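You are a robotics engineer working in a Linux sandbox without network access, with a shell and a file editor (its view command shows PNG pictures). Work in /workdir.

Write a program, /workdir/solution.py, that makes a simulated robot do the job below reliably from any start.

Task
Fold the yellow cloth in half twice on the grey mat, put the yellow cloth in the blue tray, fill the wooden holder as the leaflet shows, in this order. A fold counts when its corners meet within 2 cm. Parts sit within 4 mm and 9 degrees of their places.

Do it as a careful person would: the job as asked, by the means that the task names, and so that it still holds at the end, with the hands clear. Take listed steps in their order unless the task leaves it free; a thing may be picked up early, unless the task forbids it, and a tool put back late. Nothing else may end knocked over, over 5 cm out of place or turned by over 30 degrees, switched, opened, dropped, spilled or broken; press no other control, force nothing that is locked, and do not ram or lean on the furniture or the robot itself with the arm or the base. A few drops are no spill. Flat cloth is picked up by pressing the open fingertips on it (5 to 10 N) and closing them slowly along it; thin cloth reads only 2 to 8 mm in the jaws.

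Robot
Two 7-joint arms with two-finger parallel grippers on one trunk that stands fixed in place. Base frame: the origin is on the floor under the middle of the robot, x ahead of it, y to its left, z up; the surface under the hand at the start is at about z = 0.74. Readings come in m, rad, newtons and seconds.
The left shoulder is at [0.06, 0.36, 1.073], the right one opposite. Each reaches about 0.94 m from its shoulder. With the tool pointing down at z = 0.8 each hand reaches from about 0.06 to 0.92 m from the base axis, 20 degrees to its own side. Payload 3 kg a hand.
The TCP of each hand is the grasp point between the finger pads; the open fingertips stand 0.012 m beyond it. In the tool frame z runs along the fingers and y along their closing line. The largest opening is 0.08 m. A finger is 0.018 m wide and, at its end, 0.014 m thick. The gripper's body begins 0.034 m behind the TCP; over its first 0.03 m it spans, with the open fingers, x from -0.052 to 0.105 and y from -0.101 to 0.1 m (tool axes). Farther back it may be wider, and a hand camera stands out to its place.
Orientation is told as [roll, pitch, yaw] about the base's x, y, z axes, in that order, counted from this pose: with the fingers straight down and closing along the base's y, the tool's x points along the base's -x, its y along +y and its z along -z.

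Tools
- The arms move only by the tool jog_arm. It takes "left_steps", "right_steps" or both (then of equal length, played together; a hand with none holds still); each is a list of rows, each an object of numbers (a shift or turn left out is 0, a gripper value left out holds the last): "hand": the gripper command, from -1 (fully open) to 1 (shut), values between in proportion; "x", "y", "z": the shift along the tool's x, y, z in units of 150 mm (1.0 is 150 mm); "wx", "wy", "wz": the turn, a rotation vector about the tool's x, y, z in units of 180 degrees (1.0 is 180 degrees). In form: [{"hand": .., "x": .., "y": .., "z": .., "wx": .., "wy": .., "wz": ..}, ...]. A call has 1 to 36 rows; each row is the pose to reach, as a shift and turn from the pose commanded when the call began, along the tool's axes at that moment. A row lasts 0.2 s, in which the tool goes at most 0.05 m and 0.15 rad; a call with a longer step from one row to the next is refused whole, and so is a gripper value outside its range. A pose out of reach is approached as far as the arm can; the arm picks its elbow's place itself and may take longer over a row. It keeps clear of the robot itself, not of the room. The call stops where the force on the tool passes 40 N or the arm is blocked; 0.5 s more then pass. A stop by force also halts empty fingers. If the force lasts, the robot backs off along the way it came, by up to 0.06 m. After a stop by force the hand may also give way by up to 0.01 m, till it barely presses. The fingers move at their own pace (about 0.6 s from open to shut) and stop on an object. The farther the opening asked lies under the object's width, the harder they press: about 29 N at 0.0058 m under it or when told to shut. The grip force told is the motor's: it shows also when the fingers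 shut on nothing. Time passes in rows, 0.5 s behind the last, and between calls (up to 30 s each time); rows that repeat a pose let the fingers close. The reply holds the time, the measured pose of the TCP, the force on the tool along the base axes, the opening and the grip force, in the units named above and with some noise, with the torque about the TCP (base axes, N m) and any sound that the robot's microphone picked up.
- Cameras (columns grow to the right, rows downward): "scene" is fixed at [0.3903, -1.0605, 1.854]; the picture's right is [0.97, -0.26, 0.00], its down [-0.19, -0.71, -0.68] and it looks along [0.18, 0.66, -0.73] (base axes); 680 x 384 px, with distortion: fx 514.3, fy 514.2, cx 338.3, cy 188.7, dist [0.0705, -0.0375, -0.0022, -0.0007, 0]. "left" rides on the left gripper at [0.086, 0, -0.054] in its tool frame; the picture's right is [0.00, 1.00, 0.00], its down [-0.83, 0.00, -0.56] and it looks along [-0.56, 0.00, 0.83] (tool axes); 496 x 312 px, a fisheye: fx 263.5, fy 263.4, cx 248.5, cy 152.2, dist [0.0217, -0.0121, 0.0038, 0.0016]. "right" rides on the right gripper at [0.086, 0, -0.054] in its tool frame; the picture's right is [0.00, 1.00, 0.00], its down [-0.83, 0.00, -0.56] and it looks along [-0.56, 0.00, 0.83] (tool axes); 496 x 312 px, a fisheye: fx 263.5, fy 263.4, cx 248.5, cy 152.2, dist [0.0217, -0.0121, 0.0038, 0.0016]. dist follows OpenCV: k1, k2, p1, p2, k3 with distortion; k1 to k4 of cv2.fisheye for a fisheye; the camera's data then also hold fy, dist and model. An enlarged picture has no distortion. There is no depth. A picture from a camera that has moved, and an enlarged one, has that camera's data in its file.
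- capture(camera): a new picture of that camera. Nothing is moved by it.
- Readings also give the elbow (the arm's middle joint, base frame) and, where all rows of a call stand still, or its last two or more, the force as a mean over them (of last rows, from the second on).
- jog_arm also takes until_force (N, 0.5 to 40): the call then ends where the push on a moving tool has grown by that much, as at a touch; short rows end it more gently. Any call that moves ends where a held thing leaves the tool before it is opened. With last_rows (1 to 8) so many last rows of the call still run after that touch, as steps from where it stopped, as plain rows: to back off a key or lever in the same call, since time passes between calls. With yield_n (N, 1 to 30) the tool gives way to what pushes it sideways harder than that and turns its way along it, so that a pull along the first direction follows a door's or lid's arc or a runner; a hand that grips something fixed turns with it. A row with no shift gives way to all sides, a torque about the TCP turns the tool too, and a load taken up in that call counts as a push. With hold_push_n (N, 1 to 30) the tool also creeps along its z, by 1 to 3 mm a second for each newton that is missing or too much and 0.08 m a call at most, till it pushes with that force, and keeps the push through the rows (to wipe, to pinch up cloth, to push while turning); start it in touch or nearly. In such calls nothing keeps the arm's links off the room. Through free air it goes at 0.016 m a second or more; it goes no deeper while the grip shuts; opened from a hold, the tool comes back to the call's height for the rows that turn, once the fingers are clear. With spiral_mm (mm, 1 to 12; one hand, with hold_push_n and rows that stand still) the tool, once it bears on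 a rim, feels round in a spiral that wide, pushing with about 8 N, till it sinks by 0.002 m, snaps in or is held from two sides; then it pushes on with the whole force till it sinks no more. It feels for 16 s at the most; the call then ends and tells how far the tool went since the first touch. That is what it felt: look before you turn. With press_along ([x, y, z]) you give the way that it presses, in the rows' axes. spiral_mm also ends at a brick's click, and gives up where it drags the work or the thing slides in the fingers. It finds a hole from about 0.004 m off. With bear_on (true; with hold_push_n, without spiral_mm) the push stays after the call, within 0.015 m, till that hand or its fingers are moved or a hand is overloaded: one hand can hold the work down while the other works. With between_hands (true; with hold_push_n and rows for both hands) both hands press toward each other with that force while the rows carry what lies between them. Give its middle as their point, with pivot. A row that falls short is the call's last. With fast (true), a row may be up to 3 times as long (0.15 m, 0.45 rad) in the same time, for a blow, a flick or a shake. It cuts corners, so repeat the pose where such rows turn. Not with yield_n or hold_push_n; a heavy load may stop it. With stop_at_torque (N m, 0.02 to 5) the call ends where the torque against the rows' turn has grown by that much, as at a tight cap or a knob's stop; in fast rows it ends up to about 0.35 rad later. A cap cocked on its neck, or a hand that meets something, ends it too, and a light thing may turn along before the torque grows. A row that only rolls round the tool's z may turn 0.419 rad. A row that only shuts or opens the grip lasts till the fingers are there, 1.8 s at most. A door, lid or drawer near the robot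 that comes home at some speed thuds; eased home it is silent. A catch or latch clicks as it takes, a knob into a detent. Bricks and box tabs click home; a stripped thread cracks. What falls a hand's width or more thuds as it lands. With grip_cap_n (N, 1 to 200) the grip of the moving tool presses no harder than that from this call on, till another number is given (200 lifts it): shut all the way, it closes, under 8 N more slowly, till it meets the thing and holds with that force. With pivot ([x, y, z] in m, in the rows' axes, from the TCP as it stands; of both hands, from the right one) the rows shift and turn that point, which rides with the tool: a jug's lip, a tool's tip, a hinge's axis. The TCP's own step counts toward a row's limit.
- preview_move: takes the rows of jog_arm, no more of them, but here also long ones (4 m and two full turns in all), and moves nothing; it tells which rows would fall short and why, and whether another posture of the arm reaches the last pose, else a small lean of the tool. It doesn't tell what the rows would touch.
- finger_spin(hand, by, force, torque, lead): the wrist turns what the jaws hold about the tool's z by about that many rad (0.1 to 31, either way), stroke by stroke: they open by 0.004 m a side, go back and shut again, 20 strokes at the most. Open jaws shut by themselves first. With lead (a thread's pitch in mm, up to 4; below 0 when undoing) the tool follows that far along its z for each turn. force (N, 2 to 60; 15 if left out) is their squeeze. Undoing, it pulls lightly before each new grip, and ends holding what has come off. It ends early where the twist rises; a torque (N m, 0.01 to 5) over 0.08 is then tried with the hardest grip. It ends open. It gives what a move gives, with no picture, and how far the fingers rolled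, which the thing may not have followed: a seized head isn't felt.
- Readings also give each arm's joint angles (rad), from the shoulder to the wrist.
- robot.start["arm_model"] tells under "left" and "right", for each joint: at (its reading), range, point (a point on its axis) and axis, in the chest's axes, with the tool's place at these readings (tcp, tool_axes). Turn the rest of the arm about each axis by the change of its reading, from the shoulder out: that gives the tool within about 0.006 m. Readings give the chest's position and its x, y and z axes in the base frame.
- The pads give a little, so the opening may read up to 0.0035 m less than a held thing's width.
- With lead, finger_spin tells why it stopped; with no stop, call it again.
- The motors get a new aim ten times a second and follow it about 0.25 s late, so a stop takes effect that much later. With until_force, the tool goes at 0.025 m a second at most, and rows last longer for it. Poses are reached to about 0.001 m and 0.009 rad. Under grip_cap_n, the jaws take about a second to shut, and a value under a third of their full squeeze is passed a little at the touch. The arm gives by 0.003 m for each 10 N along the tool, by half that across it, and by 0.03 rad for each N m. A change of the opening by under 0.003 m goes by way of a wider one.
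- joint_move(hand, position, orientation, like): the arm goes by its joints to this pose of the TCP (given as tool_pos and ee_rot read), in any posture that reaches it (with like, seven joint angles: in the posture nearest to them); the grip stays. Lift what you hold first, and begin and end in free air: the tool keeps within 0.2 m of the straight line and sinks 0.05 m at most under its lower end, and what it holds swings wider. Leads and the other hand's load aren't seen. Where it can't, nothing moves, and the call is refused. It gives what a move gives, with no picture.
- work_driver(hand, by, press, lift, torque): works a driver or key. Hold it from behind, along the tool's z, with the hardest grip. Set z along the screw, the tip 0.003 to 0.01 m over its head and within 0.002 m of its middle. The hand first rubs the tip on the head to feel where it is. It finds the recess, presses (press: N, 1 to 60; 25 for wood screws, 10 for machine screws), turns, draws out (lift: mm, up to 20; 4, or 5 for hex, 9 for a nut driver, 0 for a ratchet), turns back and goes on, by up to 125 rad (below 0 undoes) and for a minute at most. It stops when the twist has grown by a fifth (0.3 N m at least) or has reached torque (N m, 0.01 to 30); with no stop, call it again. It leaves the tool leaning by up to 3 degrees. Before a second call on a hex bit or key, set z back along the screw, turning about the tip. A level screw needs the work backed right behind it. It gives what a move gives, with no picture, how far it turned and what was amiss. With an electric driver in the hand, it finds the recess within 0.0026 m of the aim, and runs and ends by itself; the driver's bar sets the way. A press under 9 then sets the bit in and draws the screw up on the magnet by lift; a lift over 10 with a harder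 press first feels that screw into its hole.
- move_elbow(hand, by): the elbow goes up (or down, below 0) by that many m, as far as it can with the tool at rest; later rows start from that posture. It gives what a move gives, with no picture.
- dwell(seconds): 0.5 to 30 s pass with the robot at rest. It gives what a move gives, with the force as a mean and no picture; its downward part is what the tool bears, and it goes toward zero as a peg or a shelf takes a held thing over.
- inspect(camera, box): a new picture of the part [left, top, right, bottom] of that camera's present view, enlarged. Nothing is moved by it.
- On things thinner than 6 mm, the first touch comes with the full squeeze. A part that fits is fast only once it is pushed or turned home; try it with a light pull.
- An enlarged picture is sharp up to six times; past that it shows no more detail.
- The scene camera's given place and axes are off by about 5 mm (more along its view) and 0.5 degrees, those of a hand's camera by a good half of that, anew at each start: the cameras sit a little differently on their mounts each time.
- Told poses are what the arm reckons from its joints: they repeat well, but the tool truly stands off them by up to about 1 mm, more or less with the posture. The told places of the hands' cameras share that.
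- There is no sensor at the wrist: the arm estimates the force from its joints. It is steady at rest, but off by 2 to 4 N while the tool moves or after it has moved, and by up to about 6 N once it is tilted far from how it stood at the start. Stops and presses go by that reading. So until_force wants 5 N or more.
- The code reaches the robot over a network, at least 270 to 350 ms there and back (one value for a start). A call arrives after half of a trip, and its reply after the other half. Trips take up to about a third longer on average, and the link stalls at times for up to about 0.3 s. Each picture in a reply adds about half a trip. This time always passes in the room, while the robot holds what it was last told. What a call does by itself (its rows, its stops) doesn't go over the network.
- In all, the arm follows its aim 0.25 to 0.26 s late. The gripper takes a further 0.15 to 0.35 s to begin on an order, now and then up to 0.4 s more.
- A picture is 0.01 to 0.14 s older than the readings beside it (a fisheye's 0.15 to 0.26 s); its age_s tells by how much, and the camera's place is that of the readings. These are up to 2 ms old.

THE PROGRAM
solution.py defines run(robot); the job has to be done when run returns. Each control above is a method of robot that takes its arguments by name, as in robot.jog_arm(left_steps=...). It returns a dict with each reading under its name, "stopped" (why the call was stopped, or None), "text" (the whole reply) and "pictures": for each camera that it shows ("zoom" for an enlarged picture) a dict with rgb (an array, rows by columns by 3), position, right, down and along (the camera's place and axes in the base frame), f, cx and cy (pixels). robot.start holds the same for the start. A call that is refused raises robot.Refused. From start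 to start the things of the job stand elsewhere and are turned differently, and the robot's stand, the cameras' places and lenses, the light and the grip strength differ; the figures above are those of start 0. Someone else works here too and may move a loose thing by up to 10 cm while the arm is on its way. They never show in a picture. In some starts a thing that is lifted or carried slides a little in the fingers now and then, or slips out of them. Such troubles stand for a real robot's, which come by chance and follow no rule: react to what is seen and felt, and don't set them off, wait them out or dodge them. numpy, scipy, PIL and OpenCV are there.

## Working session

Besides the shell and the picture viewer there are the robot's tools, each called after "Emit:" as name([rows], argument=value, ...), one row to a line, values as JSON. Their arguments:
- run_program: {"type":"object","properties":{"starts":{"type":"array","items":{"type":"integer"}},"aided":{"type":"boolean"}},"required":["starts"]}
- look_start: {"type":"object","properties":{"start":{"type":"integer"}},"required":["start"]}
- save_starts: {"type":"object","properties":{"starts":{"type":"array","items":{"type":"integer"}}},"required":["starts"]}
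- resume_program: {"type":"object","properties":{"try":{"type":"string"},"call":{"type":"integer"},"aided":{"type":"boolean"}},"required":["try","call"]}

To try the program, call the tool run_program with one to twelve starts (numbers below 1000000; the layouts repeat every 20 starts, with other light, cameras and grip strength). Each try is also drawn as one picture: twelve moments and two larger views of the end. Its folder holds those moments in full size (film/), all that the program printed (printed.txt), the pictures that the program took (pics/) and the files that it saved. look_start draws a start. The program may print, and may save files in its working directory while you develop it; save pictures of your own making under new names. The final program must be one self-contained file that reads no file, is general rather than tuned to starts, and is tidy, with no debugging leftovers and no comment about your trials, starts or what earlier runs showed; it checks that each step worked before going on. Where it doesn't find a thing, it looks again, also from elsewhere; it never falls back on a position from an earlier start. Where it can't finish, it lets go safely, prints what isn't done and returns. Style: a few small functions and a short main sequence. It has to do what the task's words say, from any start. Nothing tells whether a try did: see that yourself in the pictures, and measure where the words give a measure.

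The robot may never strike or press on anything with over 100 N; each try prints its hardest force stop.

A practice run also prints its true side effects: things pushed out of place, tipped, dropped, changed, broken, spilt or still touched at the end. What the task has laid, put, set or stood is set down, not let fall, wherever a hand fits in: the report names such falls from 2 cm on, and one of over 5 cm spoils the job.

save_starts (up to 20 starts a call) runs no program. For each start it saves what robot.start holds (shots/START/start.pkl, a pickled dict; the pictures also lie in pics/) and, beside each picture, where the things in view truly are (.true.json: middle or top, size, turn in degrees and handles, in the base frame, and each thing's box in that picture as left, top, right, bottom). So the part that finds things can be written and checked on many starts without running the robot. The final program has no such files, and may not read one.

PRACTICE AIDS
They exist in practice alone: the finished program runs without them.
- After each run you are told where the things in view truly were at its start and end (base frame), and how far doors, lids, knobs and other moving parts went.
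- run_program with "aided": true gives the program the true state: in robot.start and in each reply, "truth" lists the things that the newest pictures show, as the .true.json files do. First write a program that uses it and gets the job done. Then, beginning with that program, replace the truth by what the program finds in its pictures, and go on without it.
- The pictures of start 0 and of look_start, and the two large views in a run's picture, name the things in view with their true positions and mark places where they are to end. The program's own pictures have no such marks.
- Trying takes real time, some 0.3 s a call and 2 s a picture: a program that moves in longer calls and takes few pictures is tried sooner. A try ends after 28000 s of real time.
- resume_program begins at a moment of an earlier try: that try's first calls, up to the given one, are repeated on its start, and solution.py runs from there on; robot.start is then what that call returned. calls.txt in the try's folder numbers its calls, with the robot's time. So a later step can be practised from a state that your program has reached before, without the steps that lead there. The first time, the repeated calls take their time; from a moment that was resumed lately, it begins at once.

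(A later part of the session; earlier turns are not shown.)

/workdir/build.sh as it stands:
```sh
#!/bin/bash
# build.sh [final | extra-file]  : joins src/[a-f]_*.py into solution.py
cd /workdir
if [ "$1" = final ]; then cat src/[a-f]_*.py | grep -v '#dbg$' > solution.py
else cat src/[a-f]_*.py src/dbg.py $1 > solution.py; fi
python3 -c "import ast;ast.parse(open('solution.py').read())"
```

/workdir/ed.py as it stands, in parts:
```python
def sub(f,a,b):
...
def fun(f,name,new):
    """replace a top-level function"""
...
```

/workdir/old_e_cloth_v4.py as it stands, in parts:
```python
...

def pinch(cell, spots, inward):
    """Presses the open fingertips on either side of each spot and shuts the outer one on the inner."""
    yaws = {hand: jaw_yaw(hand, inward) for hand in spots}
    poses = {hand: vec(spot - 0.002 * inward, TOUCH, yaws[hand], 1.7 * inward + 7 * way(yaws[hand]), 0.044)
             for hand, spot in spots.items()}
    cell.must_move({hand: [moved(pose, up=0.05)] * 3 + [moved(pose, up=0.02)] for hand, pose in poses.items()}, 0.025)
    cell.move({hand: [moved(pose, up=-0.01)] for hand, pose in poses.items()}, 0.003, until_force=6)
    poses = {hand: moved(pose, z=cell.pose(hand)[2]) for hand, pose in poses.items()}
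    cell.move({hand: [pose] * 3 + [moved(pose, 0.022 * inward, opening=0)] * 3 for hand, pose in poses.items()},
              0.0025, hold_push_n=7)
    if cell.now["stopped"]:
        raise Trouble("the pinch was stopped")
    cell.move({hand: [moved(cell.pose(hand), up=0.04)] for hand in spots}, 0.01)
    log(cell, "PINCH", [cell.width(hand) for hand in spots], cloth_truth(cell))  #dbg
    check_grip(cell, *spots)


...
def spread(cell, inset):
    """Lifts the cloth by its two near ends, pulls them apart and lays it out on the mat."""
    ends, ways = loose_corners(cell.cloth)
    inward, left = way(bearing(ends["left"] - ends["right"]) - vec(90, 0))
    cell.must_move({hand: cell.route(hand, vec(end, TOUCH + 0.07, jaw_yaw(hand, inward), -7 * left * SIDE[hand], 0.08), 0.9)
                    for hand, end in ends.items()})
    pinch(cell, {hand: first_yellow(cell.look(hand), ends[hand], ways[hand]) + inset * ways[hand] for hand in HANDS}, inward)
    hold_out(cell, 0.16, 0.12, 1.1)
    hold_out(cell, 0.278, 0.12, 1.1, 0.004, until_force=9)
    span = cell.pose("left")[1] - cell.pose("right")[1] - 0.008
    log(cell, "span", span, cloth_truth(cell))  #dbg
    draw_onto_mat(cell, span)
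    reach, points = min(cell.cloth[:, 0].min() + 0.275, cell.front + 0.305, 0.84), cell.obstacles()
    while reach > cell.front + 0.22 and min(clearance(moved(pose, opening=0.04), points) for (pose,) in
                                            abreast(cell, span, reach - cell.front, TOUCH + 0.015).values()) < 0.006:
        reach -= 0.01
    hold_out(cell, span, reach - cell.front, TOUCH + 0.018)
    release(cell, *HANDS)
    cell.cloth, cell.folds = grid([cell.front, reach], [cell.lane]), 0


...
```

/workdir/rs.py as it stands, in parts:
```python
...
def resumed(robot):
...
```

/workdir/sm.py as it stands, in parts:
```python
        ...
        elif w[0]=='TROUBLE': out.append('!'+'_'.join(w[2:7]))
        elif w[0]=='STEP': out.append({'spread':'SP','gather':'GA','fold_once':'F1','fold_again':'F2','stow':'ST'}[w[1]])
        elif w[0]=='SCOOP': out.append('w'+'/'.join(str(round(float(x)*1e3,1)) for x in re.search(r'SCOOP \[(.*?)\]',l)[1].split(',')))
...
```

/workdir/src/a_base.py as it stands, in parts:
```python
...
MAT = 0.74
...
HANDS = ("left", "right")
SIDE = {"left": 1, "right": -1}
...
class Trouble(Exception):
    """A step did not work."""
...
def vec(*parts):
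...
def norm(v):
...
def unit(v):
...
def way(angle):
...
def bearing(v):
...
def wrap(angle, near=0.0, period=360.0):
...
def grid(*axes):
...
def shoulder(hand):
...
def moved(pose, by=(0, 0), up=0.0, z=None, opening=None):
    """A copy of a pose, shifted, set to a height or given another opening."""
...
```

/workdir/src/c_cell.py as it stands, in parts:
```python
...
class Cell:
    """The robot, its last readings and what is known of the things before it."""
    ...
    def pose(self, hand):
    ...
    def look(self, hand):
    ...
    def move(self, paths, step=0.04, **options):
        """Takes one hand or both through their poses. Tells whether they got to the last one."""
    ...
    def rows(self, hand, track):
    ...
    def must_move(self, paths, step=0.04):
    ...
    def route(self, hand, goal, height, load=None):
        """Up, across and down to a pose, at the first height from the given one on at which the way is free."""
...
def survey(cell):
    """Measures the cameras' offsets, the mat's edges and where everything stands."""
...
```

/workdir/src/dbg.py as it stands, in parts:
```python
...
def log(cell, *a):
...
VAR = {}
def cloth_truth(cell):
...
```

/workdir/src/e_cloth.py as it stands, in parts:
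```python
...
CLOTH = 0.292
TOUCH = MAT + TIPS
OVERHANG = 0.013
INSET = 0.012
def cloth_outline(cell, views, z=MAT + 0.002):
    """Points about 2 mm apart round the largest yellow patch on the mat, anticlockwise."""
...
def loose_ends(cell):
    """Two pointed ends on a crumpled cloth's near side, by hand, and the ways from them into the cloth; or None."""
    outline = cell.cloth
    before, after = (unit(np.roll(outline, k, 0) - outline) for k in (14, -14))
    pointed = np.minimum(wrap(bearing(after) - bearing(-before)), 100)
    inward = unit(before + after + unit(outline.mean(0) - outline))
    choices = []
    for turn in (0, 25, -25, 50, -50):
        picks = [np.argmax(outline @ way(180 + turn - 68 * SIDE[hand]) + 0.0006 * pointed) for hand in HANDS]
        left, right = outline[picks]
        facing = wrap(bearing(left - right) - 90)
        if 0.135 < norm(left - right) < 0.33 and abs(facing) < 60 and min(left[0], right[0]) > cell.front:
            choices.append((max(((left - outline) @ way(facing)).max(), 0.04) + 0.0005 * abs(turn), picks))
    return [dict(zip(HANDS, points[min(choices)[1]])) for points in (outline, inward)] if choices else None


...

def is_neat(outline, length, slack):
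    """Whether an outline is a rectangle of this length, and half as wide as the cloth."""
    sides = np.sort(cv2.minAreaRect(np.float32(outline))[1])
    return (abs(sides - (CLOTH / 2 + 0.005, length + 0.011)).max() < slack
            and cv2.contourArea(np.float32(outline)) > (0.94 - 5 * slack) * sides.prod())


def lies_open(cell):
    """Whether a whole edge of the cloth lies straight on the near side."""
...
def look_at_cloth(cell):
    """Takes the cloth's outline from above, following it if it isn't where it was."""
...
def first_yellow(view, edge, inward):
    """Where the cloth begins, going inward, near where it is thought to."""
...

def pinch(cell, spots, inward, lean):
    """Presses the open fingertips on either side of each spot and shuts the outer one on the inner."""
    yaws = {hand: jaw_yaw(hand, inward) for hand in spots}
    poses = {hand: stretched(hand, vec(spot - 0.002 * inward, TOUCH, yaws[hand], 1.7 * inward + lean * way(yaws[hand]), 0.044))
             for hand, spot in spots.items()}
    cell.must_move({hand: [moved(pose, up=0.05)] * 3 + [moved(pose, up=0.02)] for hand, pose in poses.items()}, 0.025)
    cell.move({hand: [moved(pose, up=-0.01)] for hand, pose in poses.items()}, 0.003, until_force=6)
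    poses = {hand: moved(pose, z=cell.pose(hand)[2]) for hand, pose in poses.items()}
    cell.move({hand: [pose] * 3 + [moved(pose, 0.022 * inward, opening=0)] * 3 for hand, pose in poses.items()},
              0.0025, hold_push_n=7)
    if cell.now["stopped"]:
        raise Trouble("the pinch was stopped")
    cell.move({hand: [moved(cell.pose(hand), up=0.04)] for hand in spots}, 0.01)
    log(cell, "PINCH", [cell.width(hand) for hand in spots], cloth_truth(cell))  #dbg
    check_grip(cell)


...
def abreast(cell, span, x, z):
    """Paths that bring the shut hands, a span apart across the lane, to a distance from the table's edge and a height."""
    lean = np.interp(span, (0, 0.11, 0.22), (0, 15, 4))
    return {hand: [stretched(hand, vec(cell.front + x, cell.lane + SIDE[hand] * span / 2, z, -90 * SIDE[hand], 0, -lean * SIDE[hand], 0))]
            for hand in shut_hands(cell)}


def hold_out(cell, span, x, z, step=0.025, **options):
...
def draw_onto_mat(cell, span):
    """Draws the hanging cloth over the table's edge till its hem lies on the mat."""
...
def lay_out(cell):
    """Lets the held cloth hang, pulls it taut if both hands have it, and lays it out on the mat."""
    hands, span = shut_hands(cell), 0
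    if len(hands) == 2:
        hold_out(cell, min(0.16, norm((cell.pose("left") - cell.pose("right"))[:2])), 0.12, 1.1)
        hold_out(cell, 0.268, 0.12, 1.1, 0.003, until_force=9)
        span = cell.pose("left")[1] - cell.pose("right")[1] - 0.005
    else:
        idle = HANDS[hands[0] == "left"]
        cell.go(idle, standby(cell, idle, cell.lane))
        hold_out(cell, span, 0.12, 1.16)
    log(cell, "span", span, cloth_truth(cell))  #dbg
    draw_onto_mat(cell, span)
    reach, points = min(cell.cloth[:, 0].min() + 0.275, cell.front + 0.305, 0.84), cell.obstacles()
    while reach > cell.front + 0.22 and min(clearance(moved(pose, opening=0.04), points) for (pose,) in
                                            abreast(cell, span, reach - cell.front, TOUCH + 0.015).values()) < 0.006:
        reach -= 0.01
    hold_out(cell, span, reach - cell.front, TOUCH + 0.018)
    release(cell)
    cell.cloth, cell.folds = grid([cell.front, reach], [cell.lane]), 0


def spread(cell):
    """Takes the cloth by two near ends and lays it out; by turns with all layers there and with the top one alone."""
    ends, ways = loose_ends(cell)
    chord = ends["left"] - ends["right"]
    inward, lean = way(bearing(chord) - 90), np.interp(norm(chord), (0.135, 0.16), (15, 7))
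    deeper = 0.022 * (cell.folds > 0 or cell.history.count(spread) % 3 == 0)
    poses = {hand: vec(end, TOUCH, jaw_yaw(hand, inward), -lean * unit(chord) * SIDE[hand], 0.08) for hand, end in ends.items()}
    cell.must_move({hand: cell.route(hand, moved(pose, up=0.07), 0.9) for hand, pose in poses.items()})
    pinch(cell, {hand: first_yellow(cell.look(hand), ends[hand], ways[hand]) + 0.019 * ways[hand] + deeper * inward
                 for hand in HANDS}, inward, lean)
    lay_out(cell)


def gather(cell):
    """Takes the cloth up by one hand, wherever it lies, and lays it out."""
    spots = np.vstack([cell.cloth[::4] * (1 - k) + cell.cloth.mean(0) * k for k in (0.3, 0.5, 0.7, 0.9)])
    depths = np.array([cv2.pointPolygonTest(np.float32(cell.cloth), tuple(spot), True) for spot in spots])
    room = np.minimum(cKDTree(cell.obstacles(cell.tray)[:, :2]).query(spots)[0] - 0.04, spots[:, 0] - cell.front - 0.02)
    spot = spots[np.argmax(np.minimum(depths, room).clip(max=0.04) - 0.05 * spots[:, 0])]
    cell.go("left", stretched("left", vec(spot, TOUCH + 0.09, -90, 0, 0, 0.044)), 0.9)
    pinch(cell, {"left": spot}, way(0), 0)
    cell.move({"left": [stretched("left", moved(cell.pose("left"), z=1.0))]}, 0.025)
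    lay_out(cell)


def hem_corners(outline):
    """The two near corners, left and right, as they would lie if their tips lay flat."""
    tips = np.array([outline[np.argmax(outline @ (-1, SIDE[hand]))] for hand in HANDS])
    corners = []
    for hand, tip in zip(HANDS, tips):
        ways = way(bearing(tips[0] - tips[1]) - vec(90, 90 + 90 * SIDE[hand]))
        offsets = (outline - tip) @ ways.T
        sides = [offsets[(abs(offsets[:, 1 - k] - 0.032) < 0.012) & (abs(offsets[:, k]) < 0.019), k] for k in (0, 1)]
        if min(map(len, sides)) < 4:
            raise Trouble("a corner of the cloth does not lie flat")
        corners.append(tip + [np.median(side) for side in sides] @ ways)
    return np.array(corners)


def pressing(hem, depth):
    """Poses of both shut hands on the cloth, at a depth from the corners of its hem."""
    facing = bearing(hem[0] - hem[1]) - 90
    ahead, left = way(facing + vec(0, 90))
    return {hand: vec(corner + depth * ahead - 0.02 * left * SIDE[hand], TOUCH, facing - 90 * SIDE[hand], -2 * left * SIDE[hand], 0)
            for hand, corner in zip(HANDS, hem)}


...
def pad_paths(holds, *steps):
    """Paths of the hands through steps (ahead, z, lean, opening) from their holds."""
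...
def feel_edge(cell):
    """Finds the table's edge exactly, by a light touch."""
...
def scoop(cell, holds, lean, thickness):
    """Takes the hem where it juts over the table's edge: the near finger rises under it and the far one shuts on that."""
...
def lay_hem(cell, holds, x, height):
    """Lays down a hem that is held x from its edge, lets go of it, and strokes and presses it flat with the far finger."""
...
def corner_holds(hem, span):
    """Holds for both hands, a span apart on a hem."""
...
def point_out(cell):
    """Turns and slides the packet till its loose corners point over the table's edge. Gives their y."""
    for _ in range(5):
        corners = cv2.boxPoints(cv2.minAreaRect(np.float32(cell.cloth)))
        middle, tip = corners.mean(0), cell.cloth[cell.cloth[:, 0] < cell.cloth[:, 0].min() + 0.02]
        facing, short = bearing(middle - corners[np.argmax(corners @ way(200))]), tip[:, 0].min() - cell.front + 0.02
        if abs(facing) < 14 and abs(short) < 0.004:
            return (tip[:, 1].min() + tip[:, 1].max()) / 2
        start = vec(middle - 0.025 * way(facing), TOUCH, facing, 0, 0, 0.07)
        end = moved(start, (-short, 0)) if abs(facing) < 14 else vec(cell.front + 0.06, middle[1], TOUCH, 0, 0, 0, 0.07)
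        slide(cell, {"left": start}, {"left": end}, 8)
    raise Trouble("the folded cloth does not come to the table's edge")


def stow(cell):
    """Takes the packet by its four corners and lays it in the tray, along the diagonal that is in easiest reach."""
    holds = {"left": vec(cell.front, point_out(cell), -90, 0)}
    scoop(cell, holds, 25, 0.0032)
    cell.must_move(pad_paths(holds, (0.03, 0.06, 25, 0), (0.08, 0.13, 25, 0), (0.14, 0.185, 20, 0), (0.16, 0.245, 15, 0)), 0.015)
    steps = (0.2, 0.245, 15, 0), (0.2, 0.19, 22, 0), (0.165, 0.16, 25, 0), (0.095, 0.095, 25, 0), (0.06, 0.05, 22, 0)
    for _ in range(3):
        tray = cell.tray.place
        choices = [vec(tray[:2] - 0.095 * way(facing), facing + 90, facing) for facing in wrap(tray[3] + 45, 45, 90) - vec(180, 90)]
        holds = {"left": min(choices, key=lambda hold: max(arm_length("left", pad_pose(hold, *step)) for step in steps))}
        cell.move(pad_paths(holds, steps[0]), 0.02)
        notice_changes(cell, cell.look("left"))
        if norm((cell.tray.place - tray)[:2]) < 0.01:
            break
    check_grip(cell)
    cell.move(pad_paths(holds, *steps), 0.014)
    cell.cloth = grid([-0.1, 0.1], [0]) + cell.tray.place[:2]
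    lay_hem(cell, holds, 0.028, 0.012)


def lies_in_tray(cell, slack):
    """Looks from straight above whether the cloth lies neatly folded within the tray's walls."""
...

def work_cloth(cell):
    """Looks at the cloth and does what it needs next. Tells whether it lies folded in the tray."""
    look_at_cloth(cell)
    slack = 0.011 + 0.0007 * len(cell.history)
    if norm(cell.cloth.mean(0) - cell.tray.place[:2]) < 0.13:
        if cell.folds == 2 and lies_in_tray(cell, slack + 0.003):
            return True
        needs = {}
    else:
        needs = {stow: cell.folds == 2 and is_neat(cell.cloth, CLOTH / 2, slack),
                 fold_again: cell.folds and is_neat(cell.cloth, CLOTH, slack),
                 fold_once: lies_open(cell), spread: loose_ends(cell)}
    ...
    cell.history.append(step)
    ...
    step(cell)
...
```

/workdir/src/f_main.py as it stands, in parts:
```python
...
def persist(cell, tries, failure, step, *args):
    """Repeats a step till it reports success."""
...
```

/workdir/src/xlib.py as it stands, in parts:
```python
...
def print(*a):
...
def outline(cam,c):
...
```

View /workdir/v/a.png

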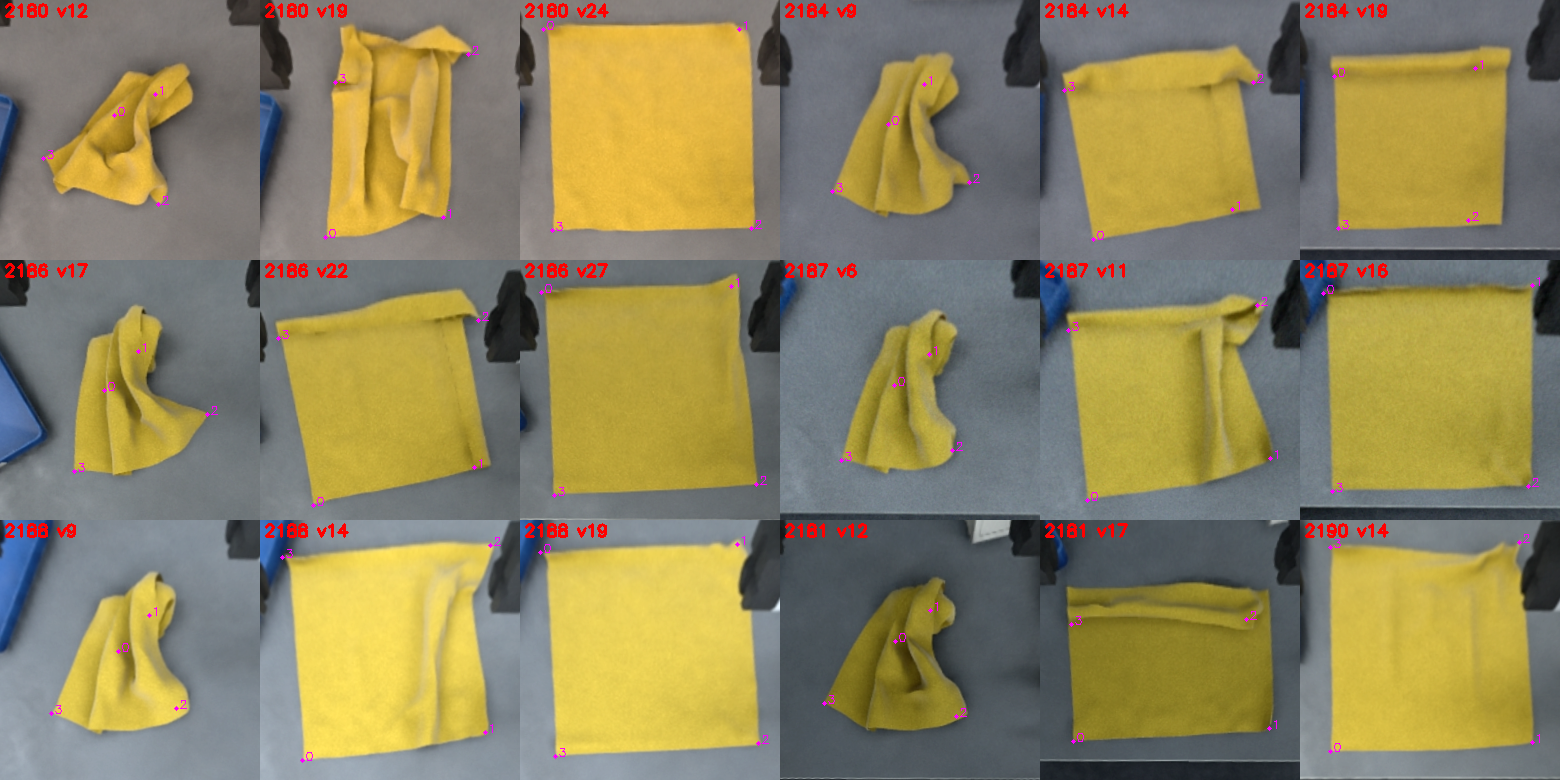

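```bash
cd /workdir && python3 rel.py 037 2181 2182 2183 2185 2189 2191 | grep -v "lifted" | uniq; for s in 2181 2182 2183 2185 2189 2191; do grep -B1 "STEP fold_again" runs/037_start$s/log.txt | head -1 | cut -c1-130;  grep LOOK runs/037_start$s/log.txt | tail -1 | cut -c1-45; done; python3 tv.py 6 .12 037/2181:33,40 037/2182:30,37 037/2183:39,46 037/2185:36,44 037/2189:33,40 037/2191:30,37
```

```text
== runs/037_start2181
laid      8,  5,28   -9,  3, 6   -9, -8, 0   11, -1,26  z0 3 max 35
opened    0,  2,12   -4,  4, 3   -2, -4, 0    6, -2, 9  z0 3 max 14
LOOK     -1,  0, 5   -3,  4, 3   -1, -4, 0    5,  0, 5  z0 3 max 10
slid      0,  0, 6    1,  4, 5   -5, -4, 0    3,  2, 7  z0 2 max 12
SCOOP     0, -1, 2    0,  4, 0   -2, -4, 1    1,  0, 2  z0 39 max 8
laid      0,  1, 0   -3,  0, 0    4, -2, 0   -2,  2, 0  z0 40 max 7
opened    0,  0, 1   -2,  0, 1    4, -2, 2   -1,  2, 0  z0 28 max 6
LOOK      0,  1, 2   -2,  0, 3    2, -3,14    0,  3, 0  z0 5 max 15
== runs/037_start2182
laid      6,  7,31   -8,  2, 8  -10, -4, 0   12, -4,26  z0 1 max 37
opened   -3,  3,18   -2,  3, 6   -3, -2, 0    8, -4, 9  z0 1 max 19
LOOK     -6,  2,10    0,  2, 3    0, -2, 0    6, -2, 9  z0 1 max 12
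slid     -2,  4,12    2,  0, 5   -1, -4, 0    2,  1,16  z0 -1 max 17
SCOOP    -2,  4, 9    1, -1, 2    1, -4, 0   -1,  0,10  z0 36 max 12
laid     -4, -4, 8    2,  1, 1    4,  4, 0   -4, -2, 8  z0 37 max 14
opened   -4, -4, 6    4,  3, 0    4,  2, 1   -4, -2, 5  z0 26 max 12
LOOK     -7, -2, 2    7,  2, 6    8,  0,11   -7,  0, 0  z0 5 max 19
== runs/037_start2183
laid      8,  7,30   -9,  0,10  -10, -8, 0   11,  2,29  z0 1 max 38
opened    1,  0,13   -5,  4, 5   -5, -2, 0    8, -3,16  z0 1 max 21
LOOK     -1,  0, 5   -4,  4, 5   -4, -2, 0    8, -2,14  z0 1 max 18
slid     -2,  0, 5    1,  6, 4   -4,  1, 0    6, -8,13  z0 1 max 19
SCOOP    -1,  0, 4    0,  5, 1   -1,  2, 1    2, -7, 0  z0 37 max 12
laid     -1,  1, 4   -4, -2, 2    0, -1, 4    4,  2, 0  z0 37 max 9
opened    0,  0, 3   -3, -2, 2   -1,  0, 4    5,  2, 0  z0 23 max 10
LOOK      0,  3, 2   -3, -3, 3   -2, -2,11    5,  3, 0  z0 5 max 14
== runs/037_start2185
laid      6,  9,31   -8, -3, 9   -9, -5, 0   11,  0,27  z0 1 max 37
opened   -2,  3,20    0, -1, 6   -1, -2, 0    4, -1,14  z0 1 max 21
LOOK     -6,  2, 6    1,  0, 4    1, -1, 0    3,  0,12  z0 1 max 12
slid     -2,  5, 9    1, -3, 7    0, -3, 0    2,  1,15  z0 -1 max 16
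slid     -2,  4,10    1, -2, 8    0, -4, 0    1,  2,16  z0 -3 max 17
SCOOP    -2,  4,11    0, -4, 5    2, -3, 0    0,  2,12  z0 34 max 13
laid     -5, -3, 8    4,  3, 4    6,  2, 0   -5, -1, 8  z0 36 max 14
opened   -4, -2, 6    4,  5, 0    5, -1, 3   -5, -1, 4  z0 28 max 12
LOOK     -7,  0, 2    7,  2, 3    8, -3,13   -7,  2, 0  z0 5 max 20
== runs/037_start2189
laid      9,  5,30  -10,  1, 7  -10, -8, 0   11,  1,29  z0 1 max 38
opened    2,  1,12   -4,  4, 4   -4, -4, 0    7, -2,15  z0 1 max 19
LOOK      0,  0, 7   -4,  4, 4   -4, -4, 0    7, -2,14  z0 1 max 18
slid     -2,  0, 6    1,  0, 4   -3, -7, 0    4,  8,17  z0 -1 max 24
SCOOP     0, -2, 5    0,  0, 0    0, -6, 2    0,  8, 4  z0 38 max 15
laid      1,  1, 5    1, -1, 0    8,  0, 3  -11,  0, 2  z0 40 max 19
opened    2,  2, 2    2, -1, 1    7,  0, 3  -10,  0, 0  z0 24 max 17
LOOK      2,  3, 1    2, -2, 3    5, -2, 9   -9,  1, 0  z0 5 max 17
== runs/037_start2191
laid      7,  8,25   -5, -1, 6  -11, -8, 0    9,  0,28  z0 3 max 35
opened   -1,  3, 7    0,  2, 5   -5, -4, 0    5, -1,18  z0 1 max 21
LOOK     -1,  3, 6    0,  2, 5   -5, -4, 0    5, -1,17  z0 1 max 20
slid      1,  4, 7    2, -4, 7   -6, -6, 0    2,  4,19  z0 1 max 23
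SCOOP     1,  4, 3    1, -5, 0   -2, -6, 5    1,  7, 9  z0 36 max 15
laid     -1, -2, 2    4,  5, 0    3,  6, 5   -6,-10, 7  z0 38 max 19
opened    0, -4, 4    3,  6, 0    2,  8, 7   -5,-10, 7  z0 22 max 19
LOOK     -1, -4, 3    7,  5, 1    3,  7,10   -8, -7, 0  z0 5 max 20
[205 v27] LOOK [0.152 0.305] 0.0443 | 482,224,7 505,-57,12 506,-69,2 478,227,2 top 12 open 0.52 d 7 16 297
[324 v40] LOOK [0.15  0.154] 0.0209 | 837,472
[171 v24] LOOK [0.306 0.155] 0.0441 | 628,246,1 621,-33,8 620,-41,1 631,252,1 top 14 open 0.51 d 7 11 293
[291 v37] LOOK [0.16  0.148] 0.0218 | 688,453
[221 v33] LOOK [0.301 0.149] 0.0437 | 544,243,8 547,-38,13 545,-48,1 544,246,1 top 13 open 0.53 d 8 16 294
[336 v46] LOOK [0.146 0.156] 0.0207 | 812,460
[229 v30] LOOK [0.15  0.305] 0.044 | 494,120,6 502,-163,11 500,-166,1 496,126,4 top 11 open 0.5 d 7 11 292
[354 v44] LOOK [0.148 0.159] 0.0216 | 720,336
[211 v27] LOOK [0.305 0.149] 0.0436 | 549,132,5 545,-149,10 543,-159,1 546,135,1 top 12 open 0.51 d 6 14 294
[328 v40] LOOK [0.154 0.147] 0.0205 | 842,360
[178 v24] LOOK [0.152 0.308] 0.0441 | 487,223,9 507,-57,9 501,-67,1 481,228,1 top 12 open 0.51 d 11 14 296
[295 v37] LOOK [0.159 0.153] 0.0221 | 618,426
```

View /workdir/v/a.png

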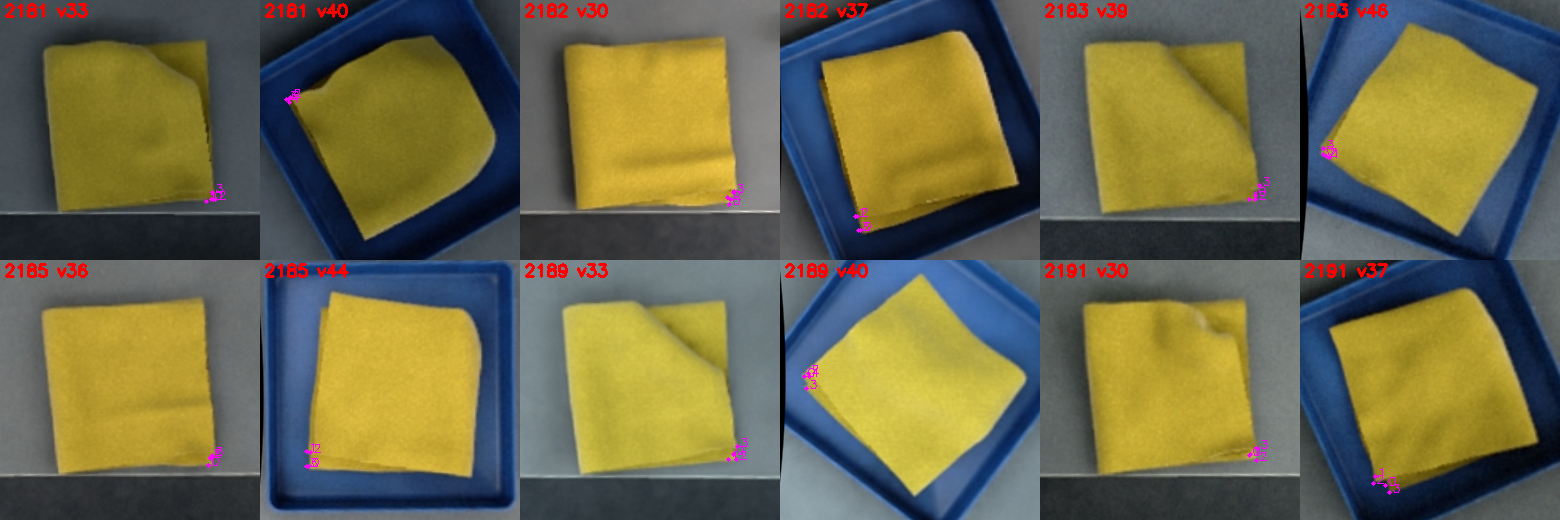

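```bash
cd /workdir
cat > x7.py <<'E'

def run(robot):
    cell = Cell(robot); cell.front, cell.lane = 0.5, 0.1
    for x in (0.42, 0.7):
      for fwd in (0, 18):
        for lean in (0, 6, 12):
            P = lambda s: {h: vec(x, .1 + SIDE[h] * s / 2, 0.93, -90 * SIDE[h], fwd, -lean * SIDE[h], .08) for h in HANDS}
            cell.move({h: [p] for h, p in P(.19).items()})
            S = np.arange(.186, .07, -.004)
            r = robot.preview_move(**{h + "_steps": cell.rows(h, np.array([P(s)[h] for s in S])) for h in HANDS})
            log(cell, x, fwd, lean, r["text"][:260].replace("\n", " "))
E
./build.sh x7.py
```

```text
(no output)
```

Emit:
run_program(starts=[2182], aided=true)

```text
start 2182: the program ran to its end; ended at 24 s after 27 calls; force stops 0; side effects: none; picture: runs/038_start2182/film.png
truly, at the start (base frame, m): yellow cloth middle [0.775, 0.117, 0.758], its own corners [[0.789, 0.141, 0.745], [0.832, 0.084, 0.741], [0.676, 0.083, 0.741], [0.699, 0.249, 0.742]], 34% lying open; grey mat top [0.93, 0.095, 0.74], turned -90.0 degrees; cloth tray top [0.784, 0.411, 0.744], turned -67.0 degrees; finger cot jar middle [0.678, -0.414, 0.769], turned 155.0 degrees; cleaner bottle middle [0.667, -0.159, 0.79], turned 149.0 degrees; oil bottle middle [0.81, -0.374, 0.787], turned -108.0 degrees; dusting brush middle [0.653, -0.237, 0.787], turned -105.0 degrees; deburring stone middle [0.745, -0.16, 0.777], turned -38.0 degrees
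truly, at the end (base frame, m): yellow cloth middle [0.775, 0.117, 0.758], its own corners [[0.789, 0.141, 0.745], [0.832, 0.084, 0.741], [0.676, 0.083, 0.741], [0.699, 0.249, 0.742]], 34% lying open; grey mat top [0.93, 0.095, 0.74], turned -90.0 degrees; cloth tray top [0.784, 0.411, 0.744], turned -67.0 degrees; finger cot jar middle [0.678, -0.414, 0.769], turned 155.0 degrees; cleaner bottle middle [0.667, -0.159, 0.79], turned 149.0 degrees; oil bottle middle [0.81, -0.374, 0.787], turned -108.0 degrees; dusting brush middle [0.653, -0.237, 0.787], turned -105.0 degrees; deburring stone middle [0.745, -0.16, 0.777], turned -38.0 degrees; blue tray middle [0.784, 0.411, 0.754], turned -67.0 degrees; wooden holder middle [0.855, -0.235, 0.754], turned -90.0 degrees; leaflet middle [1.071, -0.171, 0.873], turned -76.0 degrees
```

```bash
cd /workdir && cut -c1-230 runs/038*/log.txt; grep -h -B1 "SHORT" runs/037_start218[047]/log.txt | grep LAG | sed -E 's/ +/ /g; s/array//g' | cut -c1-420 | head -5
```

```text
[6 v-1] 0.42 0 0 every row is in reach
[7 v-1] 0.42 0 6 every row is in reach
[8 v-1] 0.42 0 12 every row is in reach
[10 v-1] 0.42 18 0 every row is in reach
[12 v-1] 0.42 18 6 every row is in reach
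[13 v-1] 0.42 18 12 every row is in reach
[16 v-1] 0.7 0 0 every row is in reach
[17 v-1] 0.7 0 6 every row is in reach
[19 v-1] 0.7 0 12 every row is in reach
[21 v-1] 0.7 18 0 every row is in reach
[22 v-1] 0.7 18 6 every row is in reach
[23 v-1] 0.7 18 12 every row is in reach
[369 v49] LAG [[0.016, -0.019, -0.044, -0.17, 1.499, -0.619], [0.019, 0.002, -0.04, -0.122, 0.93, -0.476]] ['left hand out of reach, approached as far as the arm can: row 1 (row 1: the arm would meet the other arm; short by 0.01 m and 0.0 rad)'] {'left': ([ 0.5917, 0.1919, 0.772 , -119.1676, -3.8403, -10.3686, 0.044 ]), 'right': ([ 0.535 , 0.0923, 0.772 , 60.8324, 6.8091, 8.7116, 0.044 ])} [[-2.157, -0.578, 2.414, 2.
[733 v89] LAG [[0.014, -0.132, 0.069, 90.052, -30.986, -0.276], [0.08, -0.166, 0.06, -0.081, -17.818, -0.316]] ['left hand out of reach, approached as far as the arm can: row 2 (row 2: joint 5, 6 at its end (1 is at the shoulder); short by 0.009 m and 0.017 rad)'] {'left': ([ 0.4845, 0.0935, 1.02 , 0. , -15. , 0. , 0.08 ]), 'right': ([ 0.55 , -0.2065, 1.02 , 90. , 0. , 0. , 0.08 ])} [[1.346, 0.274, -1.103, 2.189, -2.
[417 v52] LAG [[0.008, 0.01, -0.109, -10.725, 5.142, -1.357], [0.071, 0.059, -0.117, 15.741, -1.675, 1.556]] ['right hand out of reach, approached as far as the arm can: row 7 (row 7: the arm is stretched; short by 0.024 m and 0.07 rad)'] {'left': ([ 0.6814, 0.1565, 0.822 , -41.9377, 5.2071, -4.6783, 0.08 ]), 'right': ([ 0.8734, -0.016 , 0.822 , 138.0623, -5.2071, 4.6783, 0.08 ])} [[-0.155, 0.51, 0.532, 1.822, -0.258
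[428 v53] LAG [[0.0, 0.004, -0.094, -6.385, 2.494, -0.636], [0.03, 0.029, -0.097, 6.311, -0.995, 1.233]] ['right hand out of reach, approached as far as the arm can: row 8 (row 8: the arm is stretched; short by 0.012 m and 0.035 rad)'] {'left': ([ 0.6829, 0.1595, 0.822 , -51.9654, 4.313 , -5.5135, 0.08 ]), 'right': ([ 0.8284, -0.0265, 0.822 , 128.0346, -4.313 , 5.5135, 0.08 ])} [[-0.225, 0.557, 0.585, 1.833, -0.314, 
[542 v64] LAG [[-0.001, -0.0, -0.001, 0.237, 0.133, -0.147], [0.006, 0.0, -0.01, -0.306, 1.222, 0.546]] ['right hand out of reach, approached as far as the arm can: row 7 (row 7: the arm is stretched; short by 0.012 m and 0.017 rad)'] {'left': ([ 0.84 , 0.1983, 0.77 , -90. , 1.9583, -10.7561, 0. ]), 'right': ([ 0.84 , 0.0418, 0.77 , 90. , 19.5581, 20.4237, 0. ])} [[0.037, 1.25, 0.262, 0.888, -0.082, 0.962, -1.415], [
```

```bash
cd /workdir && cat > x7.py <<'E'

def run(robot):
    cell = Cell(robot); cell.front, cell.lane = 0.5, 0.1
    for x, fwd, o in ((0.42, 18, .08), (0.58, 18, .08), (0.72, 0, 0)):
        for lean in (0, 6, 12, 18, 24):
            P = lambda s: {h: vec(x, .08 + SIDE[h] * s / 2, 0.93, -90 * SIDE[h], fwd, -lean * SIDE[h], o) for h in HANDS}
            cell.move({h: [p] for h, p in P(.19).items()})
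            cell.move({h: [p] for h, p in P(.09).items()}, .003, until_force=12)
            log(cell, x, fwd, lean, round(cell.pose("left")[1] - cell.pose("right")[1], 4), cell.now["stopped"], [l[-90:] for l in cell.now["text"].split("\n") if "row" in l])
            cell.move({h: [moved(cell.pose(h), (0, .03 * SIDE[h]))] for h in HANDS})
E
./build.sh x7.py
```

```text
(no output)
```

Emit:
run_program(starts=[2182], aided=true)

```text
start 2182: the program ran to its end; ended at 108 s after 48 calls; force stops 0; side effects: none; picture: runs/039_start2182/film.png
truly, at the start (base frame, m): yellow cloth middle [0.775, 0.117, 0.758], its own corners [[0.789, 0.141, 0.745], [0.832, 0.084, 0.741], [0.676, 0.083, 0.741], [0.699, 0.249, 0.742]], 34% lying open; grey mat top [0.93, 0.095, 0.74], turned -90.0 degrees; cloth tray top [0.784, 0.411, 0.744], turned -67.0 degrees; finger cot jar middle [0.678, -0.414, 0.769], turned 155.0 degrees; cleaner bottle middle [0.667, -0.159, 0.79], turned 149.0 degrees; oil bottle middle [0.81, -0.374, 0.787], turned -108.0 degrees; dusting brush middle [0.653, -0.237, 0.787], turned -105.0 degrees; deburring stone middle [0.745, -0.16, 0.777], turned -38.0 degrees
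truly, at the end (base frame, m): yellow cloth middle [0.775, 0.117, 0.758], its own corners [[0.789, 0.141, 0.745], [0.832, 0.084, 0.741], [0.676, 0.083, 0.741], [0.699, 0.249, 0.742]], 34% lying open; grey mat top [0.93, 0.095, 0.74], turned -90.0 degrees; cloth tray top [0.784, 0.411, 0.744], turned -67.0 degrees; finger cot jar middle [0.678, -0.414, 0.769], turned 155.0 degrees; cleaner bottle middle [0.667, -0.159, 0.79], turned 149.0 degrees; oil bottle middle [0.81, -0.374, 0.787], turned -108.0 degrees; dusting brush middle [0.653, -0.237, 0.787], turned -105.0 degrees; deburring stone middle [0.745, -0.16, 0.777], turned -38.0 degrees; blue tray middle [0.784, 0.411, 0.754], turned -67.0 degrees; wooden holder middle [0.855, -0.235, 0.754], turned -90.0 degrees; leaflet middle [1.071, -0.171, 0.873], turned -76.0 degrees
```

```bash
cd /workdir && cut -c1-170 runs/039*/log.txt
```

```text
[10 v-1] 0.42 18 0 0.1027 stopped in row 17 (left hand): the force on the tool changed by as much as was asked (hand on the other arm); the commanded pose now lies on the
[17 v-1] 0.42 18 6 0.0932 None []
[23 v-1] 0.42 18 12 0.0901 None []
[30 v-1] 0.42 18 18 0.0905 None []
[36 v-1] 0.42 18 24 0.0893 None []
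[45 v-1] 0.58 18 0 0.1023 stopped in row 17 (right hand): the force on the tool changed by as much as was asked (hand on the other arm); the commanded pose now lies on th
[51 v-1] 0.58 18 6 0.093 None []
[57 v-1] 0.58 18 12 0.0902 None []
[64 v-1] 0.58 18 18 0.0905 None []
[70 v-1] 0.58 18 24 0.0909 None []
[81 v-1] STOP stopped in row 17 (left hand): the arm was blocked (hand on the other arm); the commanded pose is now the measured one
[81 v-1] 0.72 0 0 0.1024 stopped in row 17 (left hand): the arm was blocked (hand on the other arm); the commanded pose is now the measured one ['): the arm was blocked (
[87 v-1] 0.72 0 6 0.0922 None []
[94 v-1] 0.72 0 12 0.0918 None []
[100 v-1] 0.72 0 18 0.089 None []
[107 v-1] 0.72 0 24 0.0904 None []
```

```bash
cd /workdir; cp src/e_cloth.py old_e_cloth_v5.py; cat > /tmp/p.py <<'E'
from ed import *
sub('e','OVERHANG = 0.013','OVERHANG = 0.012')
sub('e','< 2000:','< 700:')
sub('e','def pinch(cell, spots, inward, lean):','def pinch(cell, spots, inward):')
sub('e','1.7 * inward + lean * way','1.7 * inward + 7 * way')
sub('e','''    lean = np.interp(span, (0, 0.11, 0.22), (0, 15, 4))
''','')
sub('e','0, -lean * SIDE[hand], 0))]','0, -5 * SIDE[hand], 0))]')
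sub('e','''    chord = ends["left"] - ends["right"]
    inward, lean = way(bearing(chord) - 90), np.interp(norm(chord), (0.135, 0.16), (15, 7))
''','''    inward, left = way(bearing(ends["left"] - ends["right"]) - vec(90, 0))
''')
sub('e','-lean * unit(chord) * SIDE[hand]','-7 * left * SIDE[hand]')
sub('e','''    pinch(cell, {hand: first_yellow(cell.look(hand), ends[hand], ways[hand]) + 0.019 * ways[hand] + deeper * inward
                 for hand in HANDS}, inward, lean)
''','''    spots = {hand: first_yellow(cell.look(hand), ends[hand], ways[hand]) + 0.019 * ways[hand] + deeper * inward for hand in HANDS}
    apart = max(0, 0.112 - (spots["left"] - spots["right"]) @ left) / 2
    pinch(cell, {hand: spot + apart * left * SIDE[hand] for hand, spot in spots.items()}, inward)
''')
sub('e','''min(0.16, norm((cell.pose("left") - cell.pose("right"))[:2]))''','''np.clip(norm((cell.pose("left") - cell.pose("right"))[:2]), 0.125, 0.16)''')
sub('e','''abs(facing) < 60 and min(left[0], right[0]) > cell.front:''','''abs(facing) < 60 and all(
                end[0] > cell.front and norm(end - shoulder(hand)[:2]) < 0.82 for hand, end in zip(HANDS, (left, right))):''')
sub('e','.clip(max=0.04) - 0.05 * spots[:, 0])]','.clip(max=0.02) - 0.05 * (spots[:, 0] + abs(spots[:, 1] - spots[:, 1].mean())))]')
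sub('e','for k in (0.3, 0.5, 0.7, 0.9)','for k in np.arange(0.1, 1, 0.1)')
sub('e','way(0), 0)','way(0))')
fun('e','pressing','''
def pressing(hem):
    """Poses of both shut hands on the cloth, a little behind the corners of its hem."""
    facing = bearing(hem[0] - hem[1]) - 90
    ahead, left = way(facing + vec(0, 90))
    return {hand: vec(corner + 0.04 * ahead - 0.015 * left * SIDE[hand], TOUCH, facing - 90 * SIDE[hand], -4 * left * SIDE[hand], 0)
            for hand, corner in zip(HANDS, hem)}


def hover(cell, poses):
    """Takes the cloth's outline from close above these poses."""
    cell.must_move({hand: cell.route(hand, moved(pose, up=0.06), MAT) + [moved(pose, up=0.06)] for hand, pose in poses.items()}, 0.025)
    cell.cloth = cloth_outline(cell, [cell.look(hand) for hand in poses])
''')
fun('e','slide','''
def slide(cell, push, first, *later):
    """Presses on the flat cloth, slides it along through these poses of the hands and takes its new outline."""
    cell.must_move({hand: cell.route(hand, moved(pose, up=0.04), MAT) + [moved(pose, up=0.018)] for hand, pose in first.items()})
    cell.move({hand: [moved(pose, up=-0.006)] for hand, pose in first.items()}, 0.003, until_force=5)
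    cell.move({hand: [cell.pose(hand)] * 3 + [moved(poses[hand], z=cell.pose(hand)[2]) for poses in later + later[-1:]]
               for hand in first}, 0.004, hold_push_n=push)
    log(cell, "pressed", [round(cell.pose(hand)[2] - TOUCH, 4) for hand in first])  #dbg
    hover(cell, later[-1])
    log(cell, "slid", round(cell.cloth[:, 0].min() - cell.front, 4), cloth_truth(cell))  #dbg
''')
fun('e','jut_out','''
def jut_out(cell, width):
    """Slides the cloth into the lane, till its hem juts over the table's edge. Gives the hem's corners."""
    hover(cell, pressing(hem_corners(cell.cloth, width)))
    for _ in range(3):
        hem = hem_corners(cell.cloth, width)
        inland = hem[:, 0].min() > cell.front - 0.002
        goal = grid([cell.front + (-OVERHANG if inland else 0.035)], cell.lane + norm(hem[0] - hem[1]) * vec(0.5, -0.5))
        slide(cell, 6, pressing(hem), pressing(goal))
        if inland and cKDTree(cell.cloth).query(goal)[0].max() < 0.016:
            return goal
    raise Trouble("the cloth's hem does not come to the table's edge")
''')
sub('e','def hem_corners(outline):','def hem_corners(outline, width):')
sub('e','''    return np.array(corners)
''','''    if abs(norm(corners[0] - corners[1]) / width - 1) > 0.1:
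        raise Trouble("the cloth's hem does not lie straight")
    return np.array(corners)
''')
fun('e','fold_once','''
def fold(cell):
    """Takes the near edge in both hands, draws the cloth onto the mat anew and lays that edge on the other."""
    width, thickness = (CLOTH / 2 + 0.004, 0.004) if cell.folds else (CLOTH, 0.002)
    hem = jut_out(cell, width)
    span = min(width, norm(hem[0] - hem[1])) - 2 * INSET
    scoop(cell, corner_holds(hem + (OVERHANG, 0), span), 18, 0.45 * thickness)
    hold_out(cell, span, 0.15, 1.08)
    draw_onto_mat(cell, span)
    hem = hem_corners(cell.cloth, width)
    cell.cloth, cell.folds = np.vstack([hem, hem + (CLOTH / 2, 0)]), cell.folds + 1
    holds = corner_holds(hem, span)
    cell.must_move(pad_paths(holds, (0.16, 0.12, 0, 0), (0.12, 0.1, 8, 0), (0.06, 0.055, 15, 0)), 0.015)
    lay_hem(cell, holds, 0.02, 2 * thickness)
''')
fun('e','fold_again','''
def turn_strip(cell):
    """Turns the once folded cloth on the mat till it lies along the lane, its fold on the right."""
    middle, along = long_axis(cell.cloth)
    inland = cell.front + 0.17, cell.lane
    slide(cell, 8, *({"left": vec(spot, TOUCH, yaw, 0, 0, 0.08)} for spot, yaw in ((middle, along - 90), (inland, along - 90), (inland, -90))))
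''')
sub('e','def is_neat(','''def long_axis(outline):
    """The middle of a rectangular outline, and the bearing of its longer sides."""
    corners = cv2.boxPoints(cv2.minAreaRect(np.float32(outline)))
    return corners.mean(0), wrap(bearing(max(np.diff(corners, axis=0), key=norm)), 45, 180)


def is_neat(''')
sub('e','corners @ way(200)','corners @ way(160)')
sub('e','slide(cell, {"left": start}, {"left": end}, 8)','slide(cell, 8, {"left": start}, {"left": end})')
sub('e','''facing + 90, facing) for facing in wrap(tray[3] + 45, 45, 90) - vec(180, 90)]''','''facing - 90 + 180 * VAR["flip"], facing) for facing in wrap(tray[3] + 45, 45, 90) + vec(0, 90) - 180 * VAR["flip"]]''')
fun('e','work_cloth','''
def next_step(cell, slack):
    """What the cloth on the mat needs next. A fold that isn't neat, or a step that keeps failing, means starting over."""
    if cell.folds == 2 and is_neat(cell.cloth, CLOTH / 2, slack):
        steps = [stow]
    elif cell.folds == 1 and is_neat(cell.cloth, CLOTH, slack):
        steps = [fold if abs(long_axis(cell.cloth)[1]) < 20 else turn_strip]
    else:
        steps = [fold] * bool(lies_open(cell) and not cell.folds)
    steps += [spread] * bool(loose_ends(cell))
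    return next((step for step in steps if cell.history[1:][-3:] != [step] * 3), gather)


def work_cloth(cell):
    """Looks at the cloth and does what it needs next. Tells whether it lies folded in the tray."""
    look_at_cloth(cell)
    slack = 0.011 + 0.0005 * len(cell.history)
    in_tray = norm(cell.cloth.mean(0) - cell.tray.place[:2]) < 0.13
    if in_tray and cell.folds == 2 and lies_in_tray(cell, slack):
        return True
    cell.history.append(gather if in_tray else next_step(cell, slack))
    log(cell, "STEP", cell.history[-1].__name__)  #dbg
    cell.history[-1](cell)
    return False
''')
E
PYTHONPATH=. python3 /tmp/p.py && sed -i "s/'fold_once':'F1'/'fold':'F','turn_strip':'TU','fold_once':'F1'/" sm.py && cat > x1.py <<'E'

def run(robot):
    if "resumed" in globals():
        cell = resumed(robot); cell.front = VAR["front"]; cell.lane = VAR["lane"]; cell.folds = VAR.get("folds", 0)
    else:
        VAR.update(flip=int(abs(robot.start["pictures"]["left"]["rgb"].astype(int).sum())) % 2, steps=8)
        cell = Cell(robot); log(cell, "VAR", VAR)
        survey(cell); persist(cell, 14, "lane", clear_lane); feel_edge(cell)
    try: persist(cell, VAR["steps"], "cloth", work_cloth)
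    except Trouble as t: print("Not done")
E
grep "edge felt\|STEP fold_again" runs/037_start2191/log.txt; awk '$2>164 && $2<180' runs/037_start2191/calls.txt; python3 rs.py 037_start2191 178 x1.py 'dict(front=.48,lane=.08,folds=1,flip=0,steps=4)'
```

```text
[62 v8] edge felt 0.48000000000000015 4.526340015531538e-05
[178 v24] STEP fold_again
70 164.8 s jog_arm
71 165.2 s capture
72 167.4 s jog_arm
73 167.8 s capture
74 169.9 s jog_arm
75 171.8 s jog_arm
76 173.4 s jog_arm
77 178.4 s jog_arm
78 178.7 s capture
```

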